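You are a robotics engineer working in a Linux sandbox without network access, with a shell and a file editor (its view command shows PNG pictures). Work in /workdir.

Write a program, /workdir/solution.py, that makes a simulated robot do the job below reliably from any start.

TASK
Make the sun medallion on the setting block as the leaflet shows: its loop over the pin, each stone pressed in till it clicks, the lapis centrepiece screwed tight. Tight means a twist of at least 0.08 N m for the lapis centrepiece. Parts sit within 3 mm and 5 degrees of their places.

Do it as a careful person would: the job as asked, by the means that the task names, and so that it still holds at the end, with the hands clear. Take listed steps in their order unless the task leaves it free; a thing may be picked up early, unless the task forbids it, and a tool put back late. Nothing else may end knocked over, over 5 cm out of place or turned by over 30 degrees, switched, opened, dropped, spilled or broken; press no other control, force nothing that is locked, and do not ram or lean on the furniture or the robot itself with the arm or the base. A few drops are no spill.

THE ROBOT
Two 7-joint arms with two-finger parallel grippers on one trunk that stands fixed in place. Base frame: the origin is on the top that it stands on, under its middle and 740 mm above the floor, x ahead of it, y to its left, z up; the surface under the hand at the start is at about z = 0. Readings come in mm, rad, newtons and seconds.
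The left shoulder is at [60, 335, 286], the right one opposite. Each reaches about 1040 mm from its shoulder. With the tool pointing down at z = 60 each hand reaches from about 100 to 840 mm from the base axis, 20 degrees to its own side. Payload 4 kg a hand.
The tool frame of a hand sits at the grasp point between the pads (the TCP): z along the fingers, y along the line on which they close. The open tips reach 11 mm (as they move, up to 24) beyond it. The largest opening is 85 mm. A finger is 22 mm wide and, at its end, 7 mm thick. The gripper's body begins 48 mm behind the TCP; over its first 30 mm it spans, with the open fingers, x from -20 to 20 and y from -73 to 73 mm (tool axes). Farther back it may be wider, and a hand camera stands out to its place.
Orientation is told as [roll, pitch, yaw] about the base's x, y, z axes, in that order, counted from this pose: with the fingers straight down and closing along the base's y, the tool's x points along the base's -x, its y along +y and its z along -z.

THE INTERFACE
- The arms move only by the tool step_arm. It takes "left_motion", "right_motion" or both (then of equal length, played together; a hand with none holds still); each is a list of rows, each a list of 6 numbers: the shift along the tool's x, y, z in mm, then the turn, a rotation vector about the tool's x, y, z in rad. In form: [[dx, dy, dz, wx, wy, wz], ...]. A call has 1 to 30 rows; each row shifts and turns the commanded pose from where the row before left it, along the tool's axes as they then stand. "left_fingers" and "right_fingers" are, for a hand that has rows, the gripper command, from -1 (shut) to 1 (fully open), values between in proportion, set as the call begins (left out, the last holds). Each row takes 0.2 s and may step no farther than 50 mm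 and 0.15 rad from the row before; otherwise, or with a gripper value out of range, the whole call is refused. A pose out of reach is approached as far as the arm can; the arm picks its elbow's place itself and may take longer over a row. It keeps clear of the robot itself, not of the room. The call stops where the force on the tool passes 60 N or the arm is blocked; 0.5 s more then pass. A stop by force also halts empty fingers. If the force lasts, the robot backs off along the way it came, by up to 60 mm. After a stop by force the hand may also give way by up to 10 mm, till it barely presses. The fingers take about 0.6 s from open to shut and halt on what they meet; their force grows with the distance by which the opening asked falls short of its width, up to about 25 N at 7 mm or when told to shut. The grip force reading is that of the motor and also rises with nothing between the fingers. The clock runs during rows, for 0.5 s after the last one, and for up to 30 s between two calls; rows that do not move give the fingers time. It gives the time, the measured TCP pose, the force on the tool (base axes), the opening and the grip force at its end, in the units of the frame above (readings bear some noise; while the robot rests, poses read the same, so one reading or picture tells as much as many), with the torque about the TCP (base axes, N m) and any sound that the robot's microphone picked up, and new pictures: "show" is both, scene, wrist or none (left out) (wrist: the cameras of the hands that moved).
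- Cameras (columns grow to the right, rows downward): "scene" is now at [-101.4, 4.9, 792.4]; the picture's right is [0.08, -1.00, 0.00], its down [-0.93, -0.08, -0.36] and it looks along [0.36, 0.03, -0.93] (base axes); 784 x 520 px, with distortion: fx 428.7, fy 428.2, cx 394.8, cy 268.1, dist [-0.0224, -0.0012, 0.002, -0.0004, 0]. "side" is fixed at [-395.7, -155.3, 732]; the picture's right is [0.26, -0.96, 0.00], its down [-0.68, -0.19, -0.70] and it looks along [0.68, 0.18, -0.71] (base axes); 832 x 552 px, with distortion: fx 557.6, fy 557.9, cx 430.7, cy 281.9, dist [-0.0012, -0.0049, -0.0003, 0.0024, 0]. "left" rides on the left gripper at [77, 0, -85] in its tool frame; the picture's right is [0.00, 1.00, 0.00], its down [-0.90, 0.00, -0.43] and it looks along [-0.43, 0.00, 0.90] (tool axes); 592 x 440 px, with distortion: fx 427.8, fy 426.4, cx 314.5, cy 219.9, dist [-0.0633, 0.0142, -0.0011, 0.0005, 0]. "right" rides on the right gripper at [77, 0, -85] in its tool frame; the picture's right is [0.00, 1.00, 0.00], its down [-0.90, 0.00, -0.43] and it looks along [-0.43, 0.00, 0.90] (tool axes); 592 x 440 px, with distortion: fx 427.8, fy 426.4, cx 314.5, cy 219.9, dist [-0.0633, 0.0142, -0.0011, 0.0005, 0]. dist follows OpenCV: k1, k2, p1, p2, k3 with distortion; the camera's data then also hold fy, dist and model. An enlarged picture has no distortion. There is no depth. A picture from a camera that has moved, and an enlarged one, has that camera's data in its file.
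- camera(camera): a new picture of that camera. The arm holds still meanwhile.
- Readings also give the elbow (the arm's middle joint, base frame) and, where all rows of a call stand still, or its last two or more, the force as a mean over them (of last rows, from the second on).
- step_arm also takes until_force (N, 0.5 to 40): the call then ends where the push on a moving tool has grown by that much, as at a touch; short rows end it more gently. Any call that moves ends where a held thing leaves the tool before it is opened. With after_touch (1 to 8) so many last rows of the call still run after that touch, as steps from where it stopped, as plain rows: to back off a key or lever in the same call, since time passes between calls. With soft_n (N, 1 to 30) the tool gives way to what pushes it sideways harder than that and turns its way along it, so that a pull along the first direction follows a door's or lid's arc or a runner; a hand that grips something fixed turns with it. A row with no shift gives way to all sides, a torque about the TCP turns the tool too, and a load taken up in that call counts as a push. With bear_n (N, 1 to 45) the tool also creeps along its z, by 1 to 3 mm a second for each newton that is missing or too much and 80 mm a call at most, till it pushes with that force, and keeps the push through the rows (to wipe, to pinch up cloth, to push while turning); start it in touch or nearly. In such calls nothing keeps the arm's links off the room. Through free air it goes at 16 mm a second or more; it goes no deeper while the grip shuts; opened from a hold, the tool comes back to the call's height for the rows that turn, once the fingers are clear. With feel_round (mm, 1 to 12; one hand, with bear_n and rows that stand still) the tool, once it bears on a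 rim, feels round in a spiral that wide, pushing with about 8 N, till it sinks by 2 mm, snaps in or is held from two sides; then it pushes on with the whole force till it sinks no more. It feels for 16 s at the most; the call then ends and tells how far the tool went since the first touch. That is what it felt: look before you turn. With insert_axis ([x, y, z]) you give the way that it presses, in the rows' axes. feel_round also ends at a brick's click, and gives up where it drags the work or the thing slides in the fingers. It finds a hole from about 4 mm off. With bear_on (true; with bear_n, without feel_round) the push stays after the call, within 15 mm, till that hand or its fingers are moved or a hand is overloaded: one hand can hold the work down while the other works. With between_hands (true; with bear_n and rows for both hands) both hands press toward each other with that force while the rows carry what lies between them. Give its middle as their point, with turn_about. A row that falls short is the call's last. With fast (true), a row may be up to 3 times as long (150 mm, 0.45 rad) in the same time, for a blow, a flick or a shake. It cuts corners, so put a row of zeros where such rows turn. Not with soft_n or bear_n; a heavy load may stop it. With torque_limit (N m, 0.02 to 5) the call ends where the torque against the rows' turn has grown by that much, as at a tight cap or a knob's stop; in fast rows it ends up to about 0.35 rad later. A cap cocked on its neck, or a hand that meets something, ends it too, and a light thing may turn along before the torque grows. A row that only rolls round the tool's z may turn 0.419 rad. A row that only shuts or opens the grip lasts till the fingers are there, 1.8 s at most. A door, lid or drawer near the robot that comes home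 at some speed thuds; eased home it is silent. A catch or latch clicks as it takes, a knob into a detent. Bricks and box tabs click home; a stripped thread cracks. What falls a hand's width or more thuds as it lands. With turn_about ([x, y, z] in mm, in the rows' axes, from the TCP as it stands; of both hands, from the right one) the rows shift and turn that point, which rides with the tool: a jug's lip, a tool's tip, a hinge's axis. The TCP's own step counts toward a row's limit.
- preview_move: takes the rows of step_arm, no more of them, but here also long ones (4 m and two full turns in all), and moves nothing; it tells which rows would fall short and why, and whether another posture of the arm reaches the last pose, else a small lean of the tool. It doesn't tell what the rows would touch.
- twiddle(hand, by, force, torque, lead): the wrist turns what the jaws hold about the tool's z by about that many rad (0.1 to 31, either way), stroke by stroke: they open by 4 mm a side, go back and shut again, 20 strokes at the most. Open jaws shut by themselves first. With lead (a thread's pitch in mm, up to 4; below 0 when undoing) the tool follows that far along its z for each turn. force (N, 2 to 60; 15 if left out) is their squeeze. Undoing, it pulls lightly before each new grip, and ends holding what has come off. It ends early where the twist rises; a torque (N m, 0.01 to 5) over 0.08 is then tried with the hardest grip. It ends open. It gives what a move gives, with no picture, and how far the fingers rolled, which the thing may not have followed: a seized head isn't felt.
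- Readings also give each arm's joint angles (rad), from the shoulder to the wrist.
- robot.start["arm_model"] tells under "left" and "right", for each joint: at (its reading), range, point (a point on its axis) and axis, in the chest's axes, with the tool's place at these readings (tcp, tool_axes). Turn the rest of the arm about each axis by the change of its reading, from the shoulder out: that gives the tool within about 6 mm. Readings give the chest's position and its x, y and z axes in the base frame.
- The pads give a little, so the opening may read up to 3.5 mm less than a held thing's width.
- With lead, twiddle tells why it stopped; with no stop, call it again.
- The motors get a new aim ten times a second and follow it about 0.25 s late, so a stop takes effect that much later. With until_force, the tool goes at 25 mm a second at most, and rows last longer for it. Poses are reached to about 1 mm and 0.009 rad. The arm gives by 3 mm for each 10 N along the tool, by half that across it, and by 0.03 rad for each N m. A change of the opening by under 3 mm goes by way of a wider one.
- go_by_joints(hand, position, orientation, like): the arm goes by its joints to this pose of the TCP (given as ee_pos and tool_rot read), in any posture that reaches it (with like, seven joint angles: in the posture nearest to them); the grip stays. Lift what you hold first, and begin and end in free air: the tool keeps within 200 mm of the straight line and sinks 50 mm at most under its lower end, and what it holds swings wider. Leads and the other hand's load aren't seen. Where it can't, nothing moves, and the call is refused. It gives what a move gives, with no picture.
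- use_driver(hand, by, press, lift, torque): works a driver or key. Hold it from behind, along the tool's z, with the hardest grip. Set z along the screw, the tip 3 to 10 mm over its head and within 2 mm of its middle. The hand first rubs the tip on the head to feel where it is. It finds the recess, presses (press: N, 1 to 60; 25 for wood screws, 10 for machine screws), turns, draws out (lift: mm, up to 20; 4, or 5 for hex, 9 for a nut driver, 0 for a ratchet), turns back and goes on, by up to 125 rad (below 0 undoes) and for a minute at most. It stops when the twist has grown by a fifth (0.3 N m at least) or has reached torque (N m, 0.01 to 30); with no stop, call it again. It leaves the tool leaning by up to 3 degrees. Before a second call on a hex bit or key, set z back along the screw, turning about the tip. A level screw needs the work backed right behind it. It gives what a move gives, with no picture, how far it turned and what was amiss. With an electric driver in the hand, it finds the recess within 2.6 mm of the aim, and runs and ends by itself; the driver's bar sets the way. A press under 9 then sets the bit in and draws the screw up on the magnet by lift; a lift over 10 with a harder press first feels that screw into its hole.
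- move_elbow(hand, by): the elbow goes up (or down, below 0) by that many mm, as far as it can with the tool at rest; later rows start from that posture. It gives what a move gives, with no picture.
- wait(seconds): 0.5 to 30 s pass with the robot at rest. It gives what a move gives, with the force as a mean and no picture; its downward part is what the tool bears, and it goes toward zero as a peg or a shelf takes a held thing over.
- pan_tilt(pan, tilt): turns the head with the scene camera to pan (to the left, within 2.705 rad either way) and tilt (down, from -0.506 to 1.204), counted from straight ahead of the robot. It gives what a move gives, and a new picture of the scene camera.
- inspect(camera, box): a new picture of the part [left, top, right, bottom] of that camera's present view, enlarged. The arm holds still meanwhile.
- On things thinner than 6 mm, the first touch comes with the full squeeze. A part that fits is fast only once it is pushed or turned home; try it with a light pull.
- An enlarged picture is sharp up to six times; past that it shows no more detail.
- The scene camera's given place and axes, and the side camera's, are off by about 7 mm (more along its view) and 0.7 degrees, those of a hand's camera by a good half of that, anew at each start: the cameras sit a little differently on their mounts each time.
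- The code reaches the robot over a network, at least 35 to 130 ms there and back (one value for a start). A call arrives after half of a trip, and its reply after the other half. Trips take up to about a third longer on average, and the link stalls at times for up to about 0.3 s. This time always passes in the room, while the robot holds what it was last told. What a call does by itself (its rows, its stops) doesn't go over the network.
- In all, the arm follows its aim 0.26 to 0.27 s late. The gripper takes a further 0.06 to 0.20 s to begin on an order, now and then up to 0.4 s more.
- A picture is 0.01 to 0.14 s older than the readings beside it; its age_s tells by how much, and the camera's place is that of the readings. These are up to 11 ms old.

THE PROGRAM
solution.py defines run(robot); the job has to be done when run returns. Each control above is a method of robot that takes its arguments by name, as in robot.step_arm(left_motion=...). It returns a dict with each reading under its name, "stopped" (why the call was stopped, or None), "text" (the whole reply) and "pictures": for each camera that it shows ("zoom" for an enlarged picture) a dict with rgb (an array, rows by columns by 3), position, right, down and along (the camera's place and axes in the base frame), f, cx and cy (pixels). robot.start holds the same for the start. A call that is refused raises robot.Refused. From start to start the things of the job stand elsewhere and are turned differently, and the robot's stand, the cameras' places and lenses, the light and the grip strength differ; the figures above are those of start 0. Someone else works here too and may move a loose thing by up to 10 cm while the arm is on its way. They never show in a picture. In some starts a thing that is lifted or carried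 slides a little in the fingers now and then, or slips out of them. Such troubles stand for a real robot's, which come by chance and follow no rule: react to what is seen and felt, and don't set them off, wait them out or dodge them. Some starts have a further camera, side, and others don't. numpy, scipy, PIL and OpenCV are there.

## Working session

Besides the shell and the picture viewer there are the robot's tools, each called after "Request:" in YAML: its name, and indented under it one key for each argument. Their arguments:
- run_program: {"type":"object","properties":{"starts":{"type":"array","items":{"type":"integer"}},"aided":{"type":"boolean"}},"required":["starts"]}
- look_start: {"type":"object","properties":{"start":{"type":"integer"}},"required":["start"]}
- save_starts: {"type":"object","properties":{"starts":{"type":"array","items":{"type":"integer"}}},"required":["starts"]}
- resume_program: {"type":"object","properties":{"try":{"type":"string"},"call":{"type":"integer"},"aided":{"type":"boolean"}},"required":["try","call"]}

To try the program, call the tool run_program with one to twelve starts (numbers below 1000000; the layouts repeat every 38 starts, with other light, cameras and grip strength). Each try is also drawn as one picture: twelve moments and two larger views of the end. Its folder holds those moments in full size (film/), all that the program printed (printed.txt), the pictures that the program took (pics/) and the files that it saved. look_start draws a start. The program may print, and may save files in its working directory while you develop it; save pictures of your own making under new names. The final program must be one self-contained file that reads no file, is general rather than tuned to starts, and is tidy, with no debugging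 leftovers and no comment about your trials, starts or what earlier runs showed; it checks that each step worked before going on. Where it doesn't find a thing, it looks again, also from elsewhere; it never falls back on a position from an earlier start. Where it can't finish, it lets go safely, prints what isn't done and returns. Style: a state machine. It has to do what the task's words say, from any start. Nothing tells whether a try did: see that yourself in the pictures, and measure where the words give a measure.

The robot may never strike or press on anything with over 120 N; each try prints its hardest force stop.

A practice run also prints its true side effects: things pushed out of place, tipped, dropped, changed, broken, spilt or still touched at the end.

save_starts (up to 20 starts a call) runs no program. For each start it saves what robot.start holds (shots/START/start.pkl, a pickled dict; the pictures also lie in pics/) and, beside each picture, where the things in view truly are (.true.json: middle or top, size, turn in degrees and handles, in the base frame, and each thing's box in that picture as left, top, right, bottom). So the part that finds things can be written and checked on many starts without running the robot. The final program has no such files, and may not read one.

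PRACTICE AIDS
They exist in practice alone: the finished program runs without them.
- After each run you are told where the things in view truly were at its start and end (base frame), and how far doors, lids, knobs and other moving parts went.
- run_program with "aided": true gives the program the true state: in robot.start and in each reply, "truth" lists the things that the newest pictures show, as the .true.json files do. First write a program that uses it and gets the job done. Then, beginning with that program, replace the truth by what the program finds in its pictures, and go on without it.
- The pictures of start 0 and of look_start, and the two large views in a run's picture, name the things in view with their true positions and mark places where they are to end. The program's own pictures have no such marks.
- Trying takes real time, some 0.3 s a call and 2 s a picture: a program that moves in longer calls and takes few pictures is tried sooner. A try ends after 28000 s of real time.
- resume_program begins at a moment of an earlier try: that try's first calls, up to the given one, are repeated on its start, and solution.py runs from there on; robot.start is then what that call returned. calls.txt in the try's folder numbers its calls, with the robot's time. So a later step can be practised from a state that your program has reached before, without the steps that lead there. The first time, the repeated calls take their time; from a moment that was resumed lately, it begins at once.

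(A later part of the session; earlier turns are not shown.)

View /workdir/v/sc0.png

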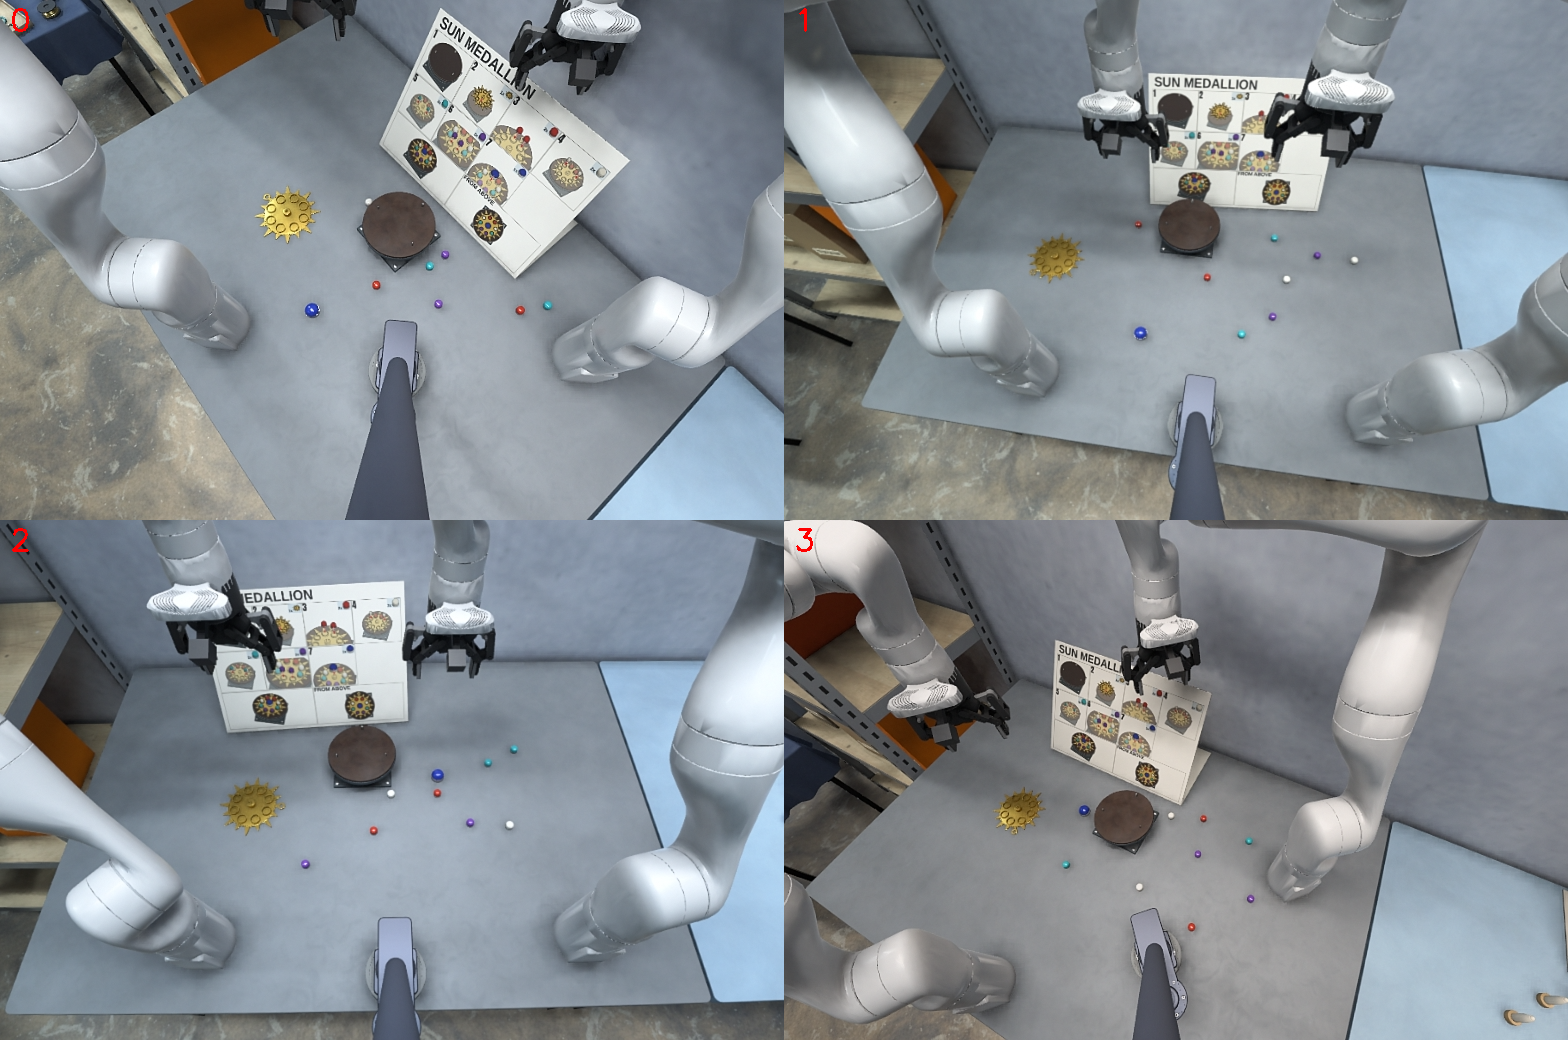

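View /workdir/v/sc20.png

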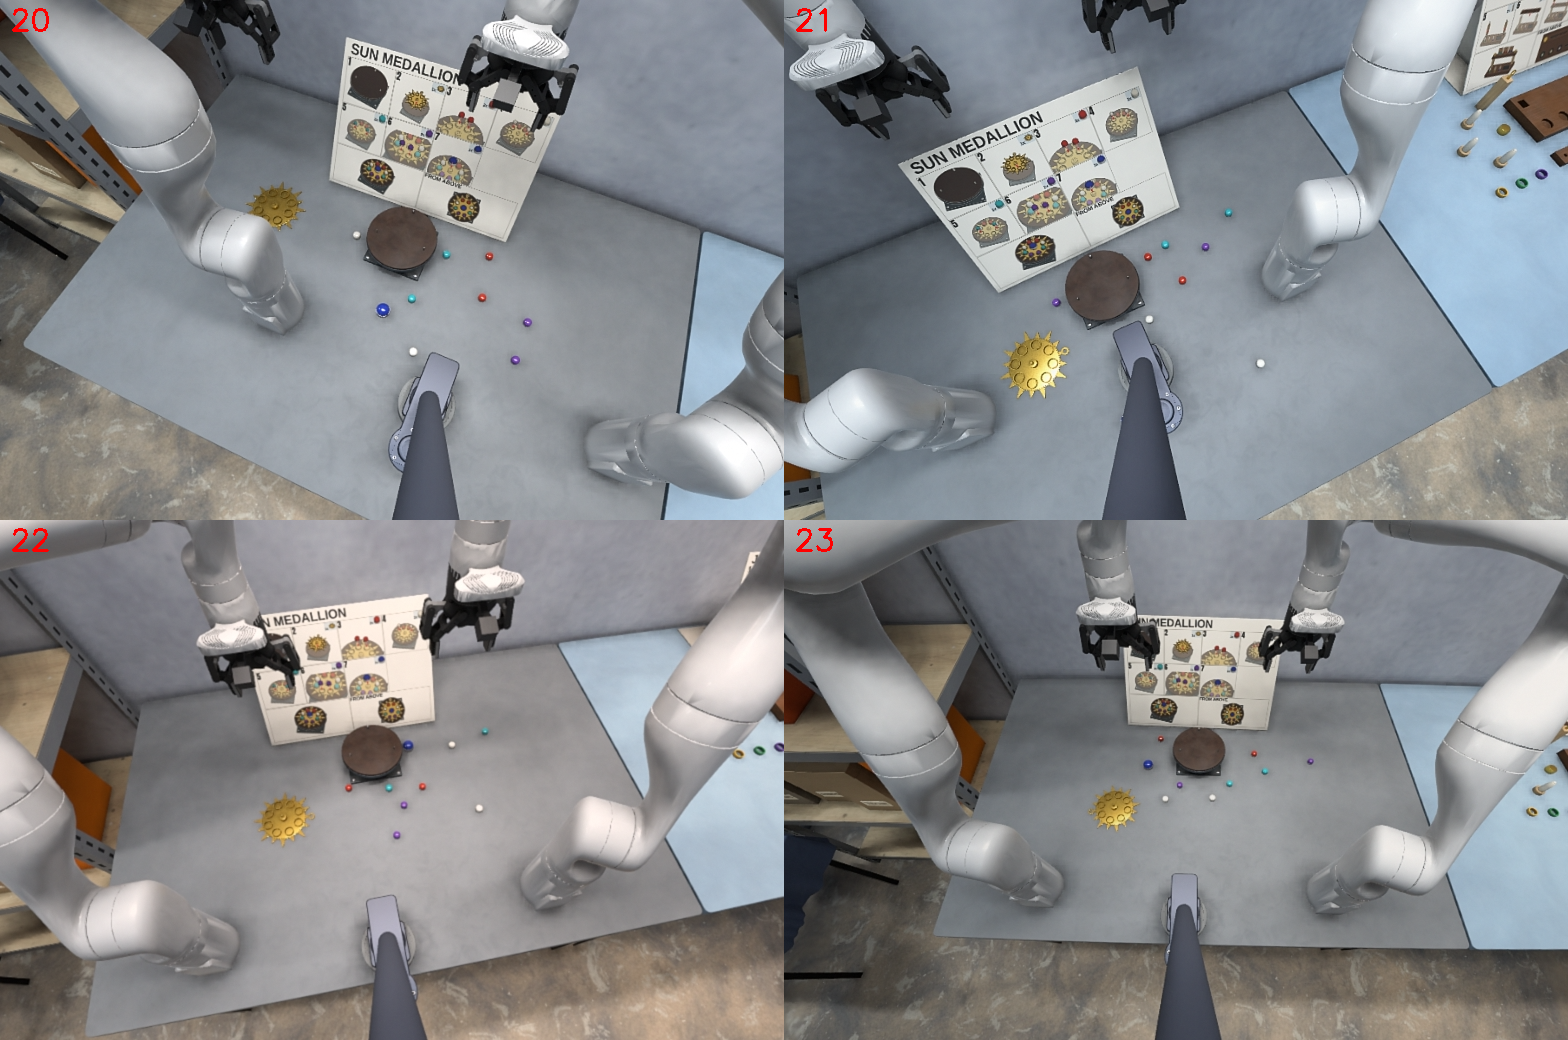

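```bash
cd /workdir; cat > solution.py <<'E'
import numpy as np, pickle
from scipy.spatial.transform import Rotation as Rot
R0=np.diag([-1.,1,-1])
def toolR(rpy): return Rot.from_euler('xyz',rpy).as_matrix()@R0
def run(robot):
    st=robot.start
    def rows(hand,p,R,st):
        p0=np.array(st[hand+'_ee_pos']);Ra=toolR(st[hand+'_tool_rot'])
        rv=Rot.from_matrix(Ra.T@R).as_rotvec()
        n=int(max(np.linalg.norm(p-p0)/45,np.linalg.norm(rv)/0.14))+1
        out=[]
        for i in range(n):
            Ri=Ra@Rot.from_rotvec(rv*i/n).as_matrix()
            out.append(list(Ri.T@(p-p0)/n)+list(rv/n))
        return out
    st=robot.step_arm(left_motion=rows('left',np.array([330,400,380.]),R0,st))
    st=robot.step_arm(right_motion=rows('right',np.array([330,-420,380.]),R0,st),show='both')
    print(st['text'])
    P={}
    r=robot.inspect(camera='scene',box=[360,60,560,220]); P['a']=r['pictures']; print(r['text']); print({k:(v if k!='rgb' else v.shape) for k,v in r['pictures']['zoom'].items()})
    r=robot.inspect(camera='scene',box=[420,130,550,216]); P['b']=r['pictures']
    r=robot.inspect(camera='scene',box=[355,195,455,261]); P['c']=r['pictures']
    r=robot.inspect(camera='scene',box=[225,215,325,300]); P['d']=r['pictures']
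    print({k:(v if k!='rgb' else v.shape) for k,v in r['pictures']['zoom'].items()})
    # wrist over plate
    st=robot.step_arm(left_motion=rows('left',np.array([328,368,100.]),R0,st),show='wrist'); P['e']=st['pictures']
    print(st['text'])
    st=robot.step_arm(left_motion=rows('left',np.array([328,368,50.]),R0,st),show='wrist'); P['f']=st['pictures']
    st=robot.step_arm(left_motion=rows('left',np.array([328,368,150.]),R0,st))
    st=robot.step_arm(left_motion=rows('left',np.array([420,50,130.]),R0,st),show='wrist'); P['g']=st['pictures']
    st=robot.step_arm(left_motion=rows('left',np.array([168,134,130.]),R0,st))
    st=robot.step_arm(left_motion=rows('left',np.array([168,134,45.]),R0,st),show='wrist'); P['h']=st['pictures']
    r=robot.inspect(camera='left',box=[240,150,390,300]); P['i']=r['pictures']
    st=robot.step_arm(left_motion=rows('left',np.array([319,9,100.]),R0,st))
    st=robot.step_arm(left_motion=rows('left',np.array([319,9,45.]),R0,st),show='wrist'); P['j']=st['pictures']
    r=robot.inspect(camera='left',box=[240,150,390,300]); P['k']=r['pictures']
    st=robot.step_arm(left_motion=rows('left',np.array([319,9,200.]),R0,st))
    st=robot.step_arm(left_motion=rows('left',np.array([360,-20,200.]),toolR([0,-0.7,0]),st),show='wrist'); P['l']=st['pictures']
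    print(st['text'])
    pickle.dump(P,open('P.pkl','wb'))
E
```

```text
(no output)
```

Request:
run_program:
  starts: [1]

```text
start 1: the program ran to its end; ended at 26 s after 18 calls; force stops 0; side effects: none; picture: runs/003_start1/film.png
truly, at the start (base frame, mm): brass sun plate middle [328.0, 368.0, 10.0], turned 48.0 degrees; carnelian stone middle [319.0, 9.0, 7.0], turned 148.0 degrees; carnelian stone middle [441.0, 190.0, 7.0], turned 88.0 degrees; howlite stone middle [336.0, -170.0, 7.0], turned -138.0 degrees; howlite stone middle [407.0, -326.0, 7.0], turned 162.0 degrees; turquoise stone middle [445.0, -140.0, 7.0], turned 77.0 degrees; turquoise stone middle [194.0, -76.0, 7.0], turned 116.0 degrees; amethyst stone middle [410.0, -241.0, 7.0], turned -180.0 degrees; amethyst stone middle [243.0, -140.0, 7.0], turned 175.0 degrees; lapis centrepiece middle [168.0, 134.0, 10.0], turned 157.0 degrees; leaflet middle [621.0, -29.0, 133.0], turned -86.0 degrees
truly, at the end (base frame, mm): brass sun plate middle [370.0, 334.0, 10.0], turned 48.0 degrees; carnelian stone middle [319.0, 9.0, 7.0], turned 148.0 degrees; carnelian stone middle [441.0, 190.0, 7.0], turned 88.0 degrees; howlite stone middle [336.0, -170.0, 7.0], turned -138.0 degrees; howlite stone middle [407.0, -326.0, 7.0], turned 162.0 degrees; turquoise stone middle [445.0, -140.0, 7.0], turned 77.0 degrees; turquoise stone middle [194.0, -76.0, 7.0], turned 116.0 degrees; amethyst stone middle [410.0, -241.0, 7.0], turned -180.0 degrees; amethyst stone middle [243.0, -140.0, 7.0], turned 175.0 degrees; lapis centrepiece middle [168.0, 134.0, 10.0], turned 157.0 degrees; leaflet middle [621.0, -29.0, 133.0], turned -86.0 degrees
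_torque: [-0.03, 0.0, -0.03]
right_finger_gap: 85.3
right_finger_force: 0.0
right_joint angles: [1.171, -0.33, 1.112, 1.719, 0.29, 1.574, 3.063]
right_elbow: [17.3, -452.1, 685.3]
right joints allow a turn about the tool's z of: [6.283, -0.698]
chest position: [-0.1, -0.1, 285.8]
chest axes: [[1.0, 0.0, 0.0], [0.0, 1.0, 0.0], [0.0, 0.0, 1.0]]
head pan, tilt: [0.138, 1.079]
3.19 times; it has an f, cx and cy of its own
{'position': array([-92.2,   9.4, 800.2]), 'right': array([ 0.1377, -0.9905,  0.    ]), 'down': array([-0.8726, -0.1213, -0.4732]), 'along': array([ 0.4687,  0.0651, -0.8809]), 'f': 1245.2, 'cx': 180.9, 'cy': 673.9, 'age_s': 0.038, 'rgb': (521, 784, 3)}
{'position': array([-92.2,   9.5, 800.2]), 'right': array([ 0.1377, -0.9905,  0.    ]), 'down': array([-0.8725, -0.1213, -0.4732]), 'along': array([ 0.4687,  0.0652, -0.8809]), 'f': 2379.9, 'cx': 1124.4, 'cy': 326.2, 'age_s': 0.051, 'rgb': (521, 784, 3)}
time_s: 9.6
left_ee_pos: [329.3, 366.0, 96.3]
left_tool_rot: [0.0, 0.003, 0.0]
left_force: [-0.4, -0.7, 0.5]
left_wrist_torque: [0.06, -0.01, 0.01]
left_finger_gap: 85.3
left_finger_force: 0.0
left_joint angles: [-0.977, 0.639, -1.185, 2.33, 0.908, 0.775, 2.276]
left_elbow: [189.8, 539.0, 623.8]
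right_ee_pos: [329.6, -420.3, 379.0]
right_tool_rot: [0.0, 0.0, 0.0]
right_force: [-0.5, 0.4, 0.4]
right_wrist_torque: [0.03, 0.02, -0.01]
right_finger_gap: 85.3
right_finger_force: 0.0
right_joint angles: [1.164, -0.326, 1.103, 1.721, 0.29, 1.573, 3.06]
right_elbow: [15.5, -451.0, 686.0]
left joints allow a turn about the tool's z of: [1.396, -6.283]
chest position: [-0.1, -0.1, 285.8]
chest axes: [[1.0, 0.0, 0.0], [0.0, 1.0, 0.0], [0.0, 0.0, 1.0]]
head pan, tilt: [0.138, 1.079]
time_s: 26.0
left_ee_pos: [360.5, -22.6, 198.7]
left_tool_rot: [0.003, -0.697, 0.001]
left_force: [-0.3, 0.2, -0.9]
left_wrist_torque: [-0.02, 0.02, 0.0]
left_finger_gap: 85.3
left_finger_force: 0.2
left_joint angles: [0.564, 0.663, -1.075, 2.005, 1.37, 1.344, 0.827]
left_elbow: [278.9, 200.7, 621.6]
right_ee_pos: [329.7, -420.4, 378.8]
right_tool_rot: [0.0, 0.0, 0.0]
right_force: [0.1, 0.6, -0.1]
right_wrist_torque: [0.01, 0.01, -0.02]
right_finger_gap: 85.3
right_finger_force: 0.0
right_joint angles: [1.166, -0.325, 1.105, 1.719, 0.29, 1.573, 3.06]
right_elbow: [15.2, -451.3, 683.9]
left joints allow a turn about the tool's z of: [2.269, -4.014]
chest position: [-0.1, -0.1, 285.8]
chest axes: [[1.0, 0.0, 0.0], [0.0, 1.0, 0.0], [0.0, 0.0, 1.0]]
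head pan, tilt: [0.138, 1.079]
```

```bash
cd /workdir; ls -R runs/003_start1; cat runs/003_start1/calls.txt | cut -c1-200
```

```text
runs/003_start1:
P.pkl
calls.txt
film
film.png
pics
printed.txt
solution.py

runs/003_start1/film:
00_0s.png
01_0s.png
02_7s.png
03_7s.png
04_7s.png
05_15s.png
06_15s.png
07_22s.png
08_22s.png
09_22s.png
10_26s.png
11_26s.png

runs/003_start1/pics:
000_left.json
000_left.png
000_right.json
000_right.png
000_scene.json
000_scene.png
000_side.json
000_side.png
002_right.json
002_right.png
002_scene.json
002_scene.png
003_zoom.json
003_zoom.png
004_zoom.json
004_zoom.png
005_zoom.json
005_zoom.png
006_zoom.json
006_zoom.png
007_left.json
007_left.png
008_left.json
008_left.png
010_left.json
010_left.png
013_left.json
013_left.png
014_zoom.json
014_zoom.png
017_left.json
017_left.png
018_zoom.json
018_zoom.png
020_left.json
020_left.png
1 3.9 s step_arm
2 7.0 s step_arm
3 7.2 s inspect
4 7.3 s inspect
5 7.4 s inspect
6 7.6 s inspect
7 9.6 s step_arm
8 10.7 s step_arm
9 11.9 s step_arm
10 14.9 s step_arm
11 16.7 s step_arm
12 19.3 s step_arm
13 19.4 s inspect
14 21.8 s step_arm
15 22.8 s step_arm
16 22.9 s inspect
17 24.4 s step_arm
18 26.0 s step_arm
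```

View /workdir/runs/003_start1/film.png

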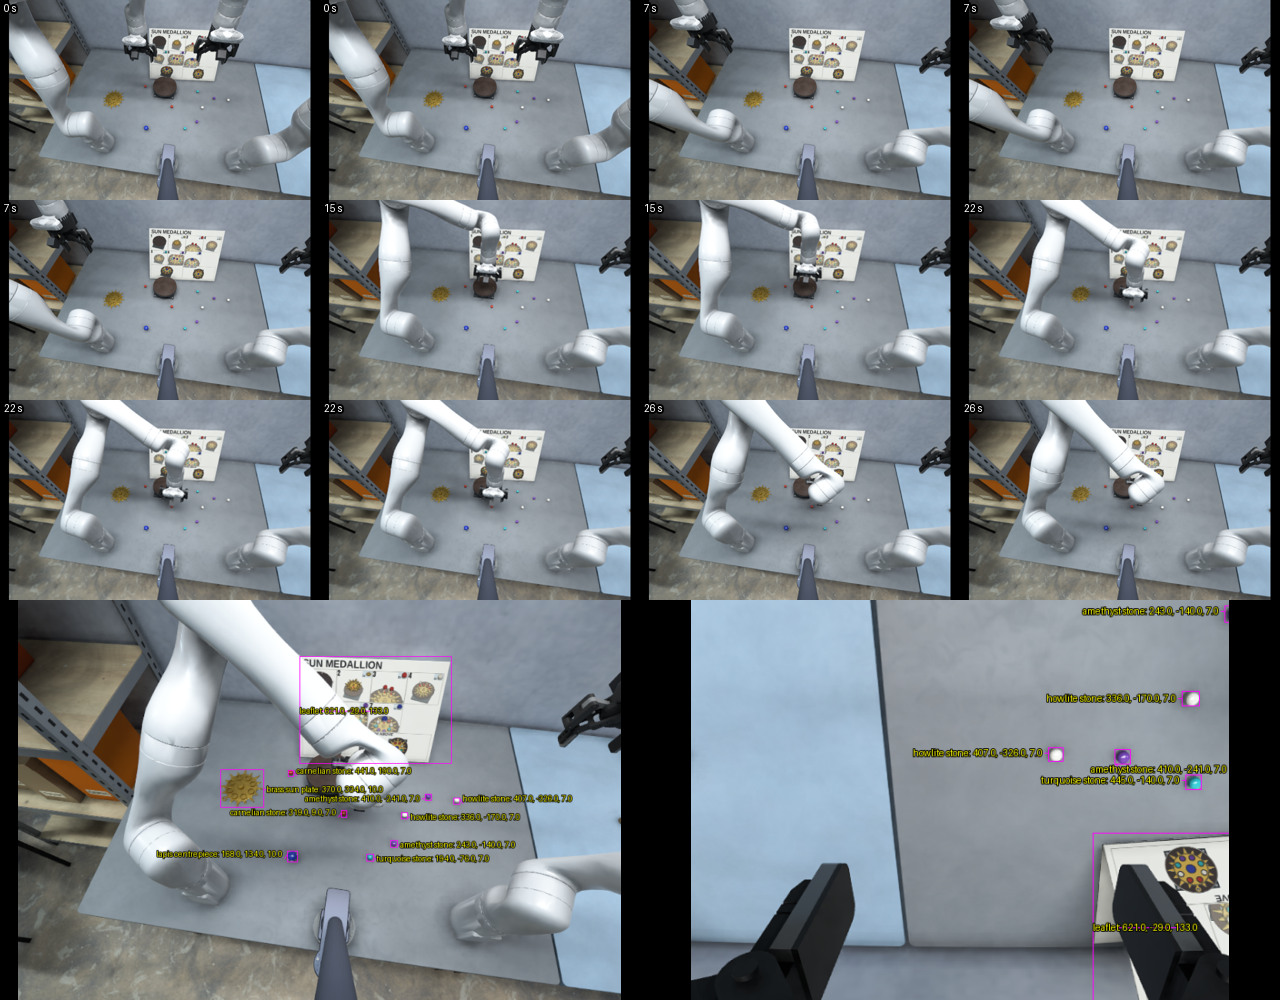

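```bash
cd /workdir; cat > mont.py <<'E'
import sys, cv2, numpy as np
def mont(ims,out,cols=2,w=None):
    H=max(i.shape[0] for i in ims);W=max(i.shape[1] for i in ims)
    rows=(len(ims)+cols-1)//cols
    M=np.zeros((H*rows,W*cols,3),np.uint8)
    for k,i in enumerate(ims):
        if i.ndim==2: i=cv2.cvtColor(i,cv2.COLOR_GRAY2BGR)
        M[k//cols*H:k//cols*H+i.shape[0],k%cols*W:k%cols*W+i.shape[1]]=i
    if w and M.shape[1]>w: M=cv2.resize(M,None,fx=w/M.shape[1],fy=w/M.shape[1],interpolation=cv2.INTER_AREA)
    cv2.imwrite(out,M)
if __name__=='__main__':
    ims=[cv2.putText(cv2.imread(f),f.split('/')[-1][:-4],(5,18),0,0.6,(0,0,255),2) for f in sys.argv[3:]]
    mont(ims,sys.argv[1],int(sys.argv[2]),1600)
E
cd runs/003_start1/pics; python3 ../../../mont.py ../../../v/a.png 2 003_zoom.png 004_zoom.png 005_zoom.png 006_zoom.png; python3 ../../../mont.py ../../../v/b.png 3 007_left.png 008_left.png 010_left.png 013_left.png 014_zoom.png 017_left.png 018_zoom.png 020_left.png
```

```text
(no output)
```

View /workdir/v/a.png

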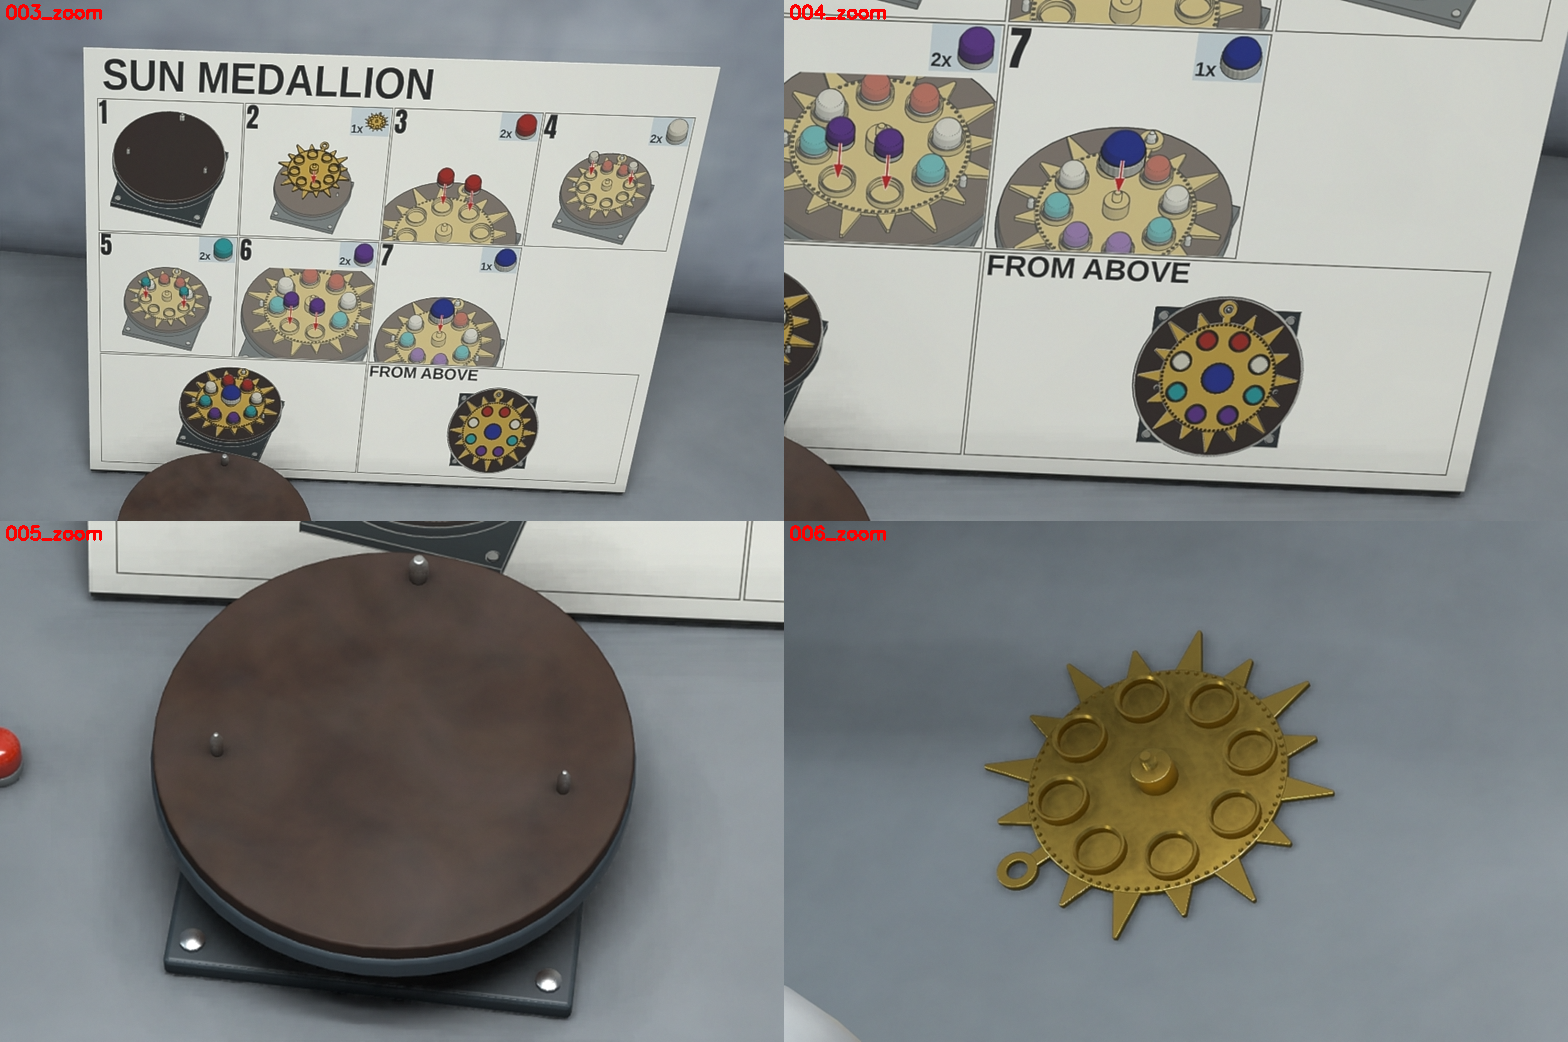

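View /workdir/v/b.png

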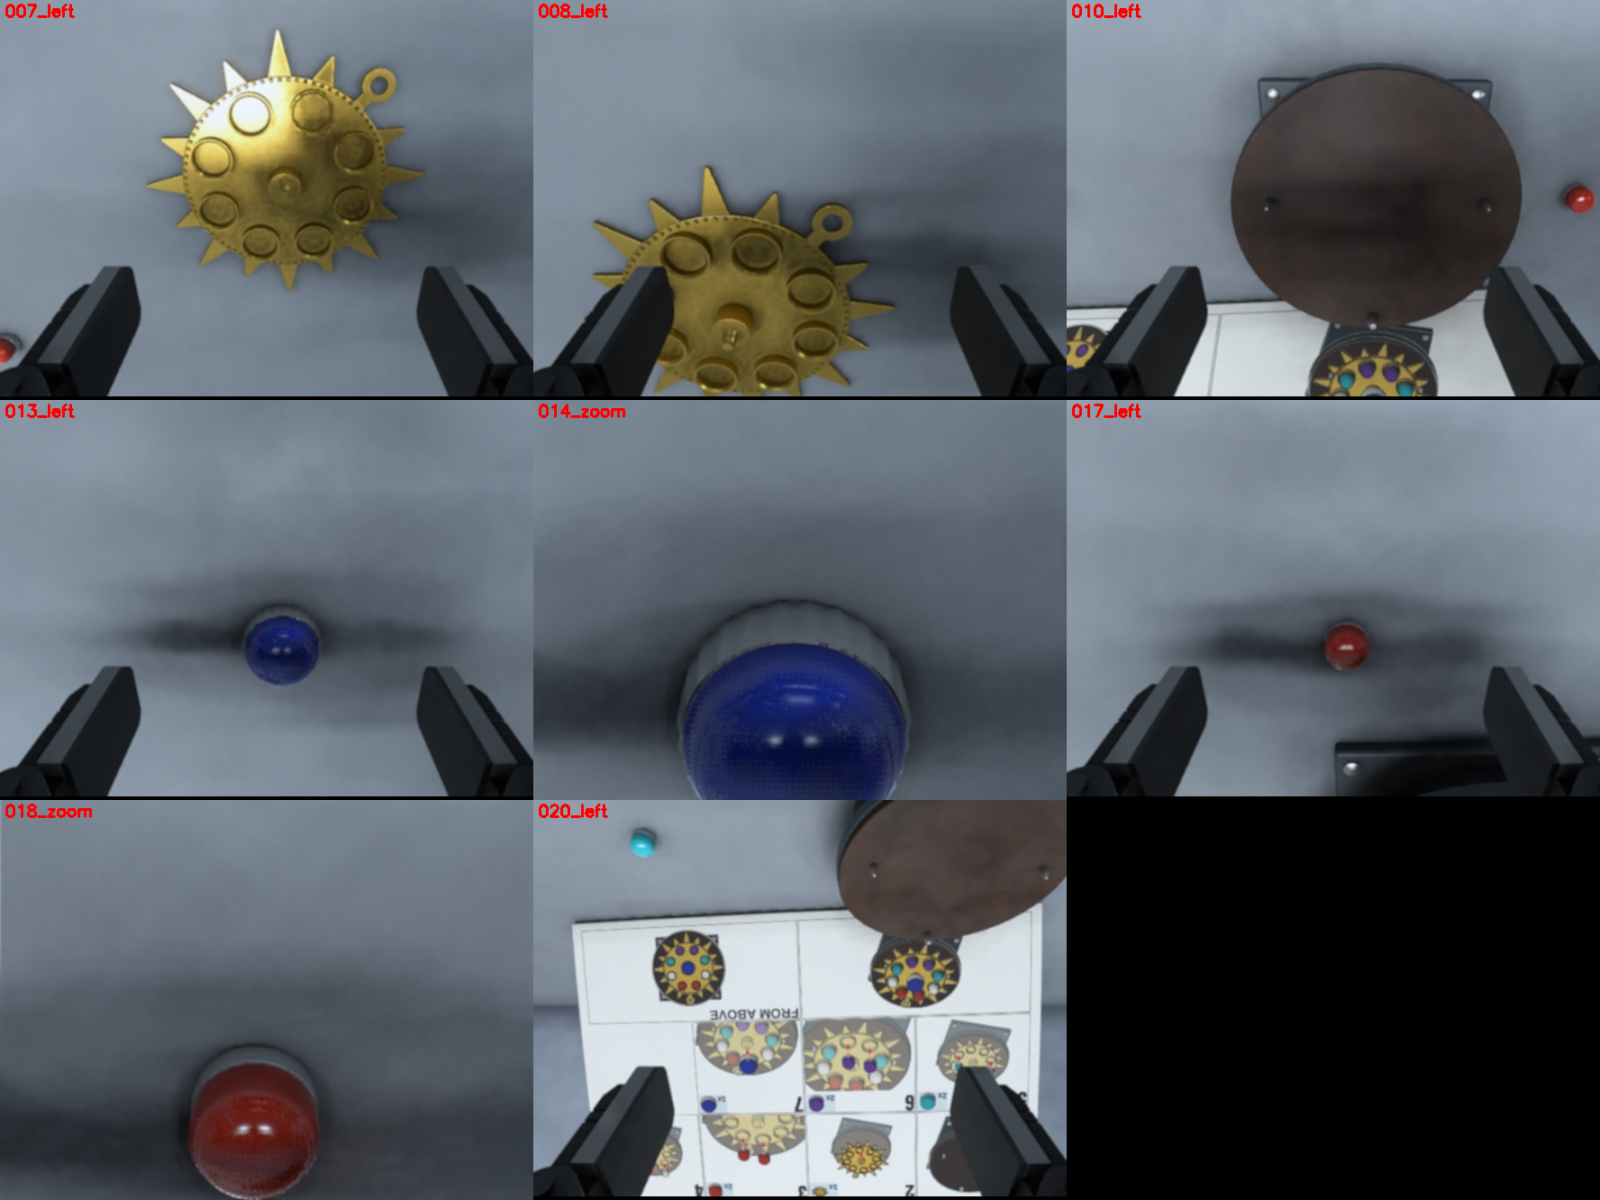

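```bash
cd /workdir; cat > lib0.py <<'E'
import pickle, json, numpy as np, cv2
np.set_printoptions(precision=3, suppress=True, linewidth=200)
def proj(c,P):
    P=np.asarray(P,float)-c['position']
    x=P@c['right'];y=P@c['down'];z=P@c['along']
    x=x/z;y=y/z
    if 'dist' in c:
        k1,k2,p1,p2,k3=c['dist'];r=x*x+y*y;g=1+k1*r+k2*r*r+k3*r**3
        x,y=x*g+2*p1*x*y+p2*(r+2*x*x),y*g+p1*(r+2*y*y)+2*p2*x*y
    return np.stack([c['f']*x+c['cx'],c.get('fy',c['f'])*y+c['cy']],-1)
def warp(c,P):
    uv=proj(c,P).astype(np.float32)
    return cv2.remap(c['rgb'],uv[...,0],uv[...,1],cv2.INTER_CUBIC)
def start(s): return pickle.load(open(f'shots/{s}/start.pkl','rb'))
def truth(s): return json.load(open(f'shots/{s}/pics/000_scene.true.json'))['things']
E
cat > t3.py <<'E'
from lib0 import *
from mont import mont
ims=[];tops=[]
for s in range(38):
    d=start(s);L=[t for t in truth(s) if t['name']=='leaflet'][0]
    a=np.radians(L['yaw']);ex=np.array([np.cos(a),np.sin(a),0]);ey=np.array([-np.sin(a),np.cos(a),0])
    o=np.array(L['centre'])*[1,1,0]-ey*96.5
    up=ey*96.5+[0,0,265]
    u,v=np.meshgrid(np.linspace(-230,230,260),np.linspace(1.05,-0.05,175))
    im=warp(d['pictures']['scene'],o+u[...,None]*ex+v[...,None]*up)[:,:,::-1].copy()
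    ims.append(cv2.putText(im,str(s),(200,160),0,0.7,(0,0,255),2))
    y,x=np.meshgrid(np.arange(900,-900,-6.),np.arange(900,-350,-6.))
    im=warp(d['pictures']['scene'],np.stack([x,y,0*x],-1))[:,:,::-1].copy()
    for yy in(330,-330): cv2.circle(im,(int((900-yy)/6),int((900-60)/6)),8,(0,0,255),1)
    tops.append(cv2.putText(im,str(s),(5,20),0,0.7,(0,0,255),2))
mont(ims,'v/a.png',6);mont(tops,'v/b.png',6,1800)
E
python3 t3.py
```

```text
(no output)
```

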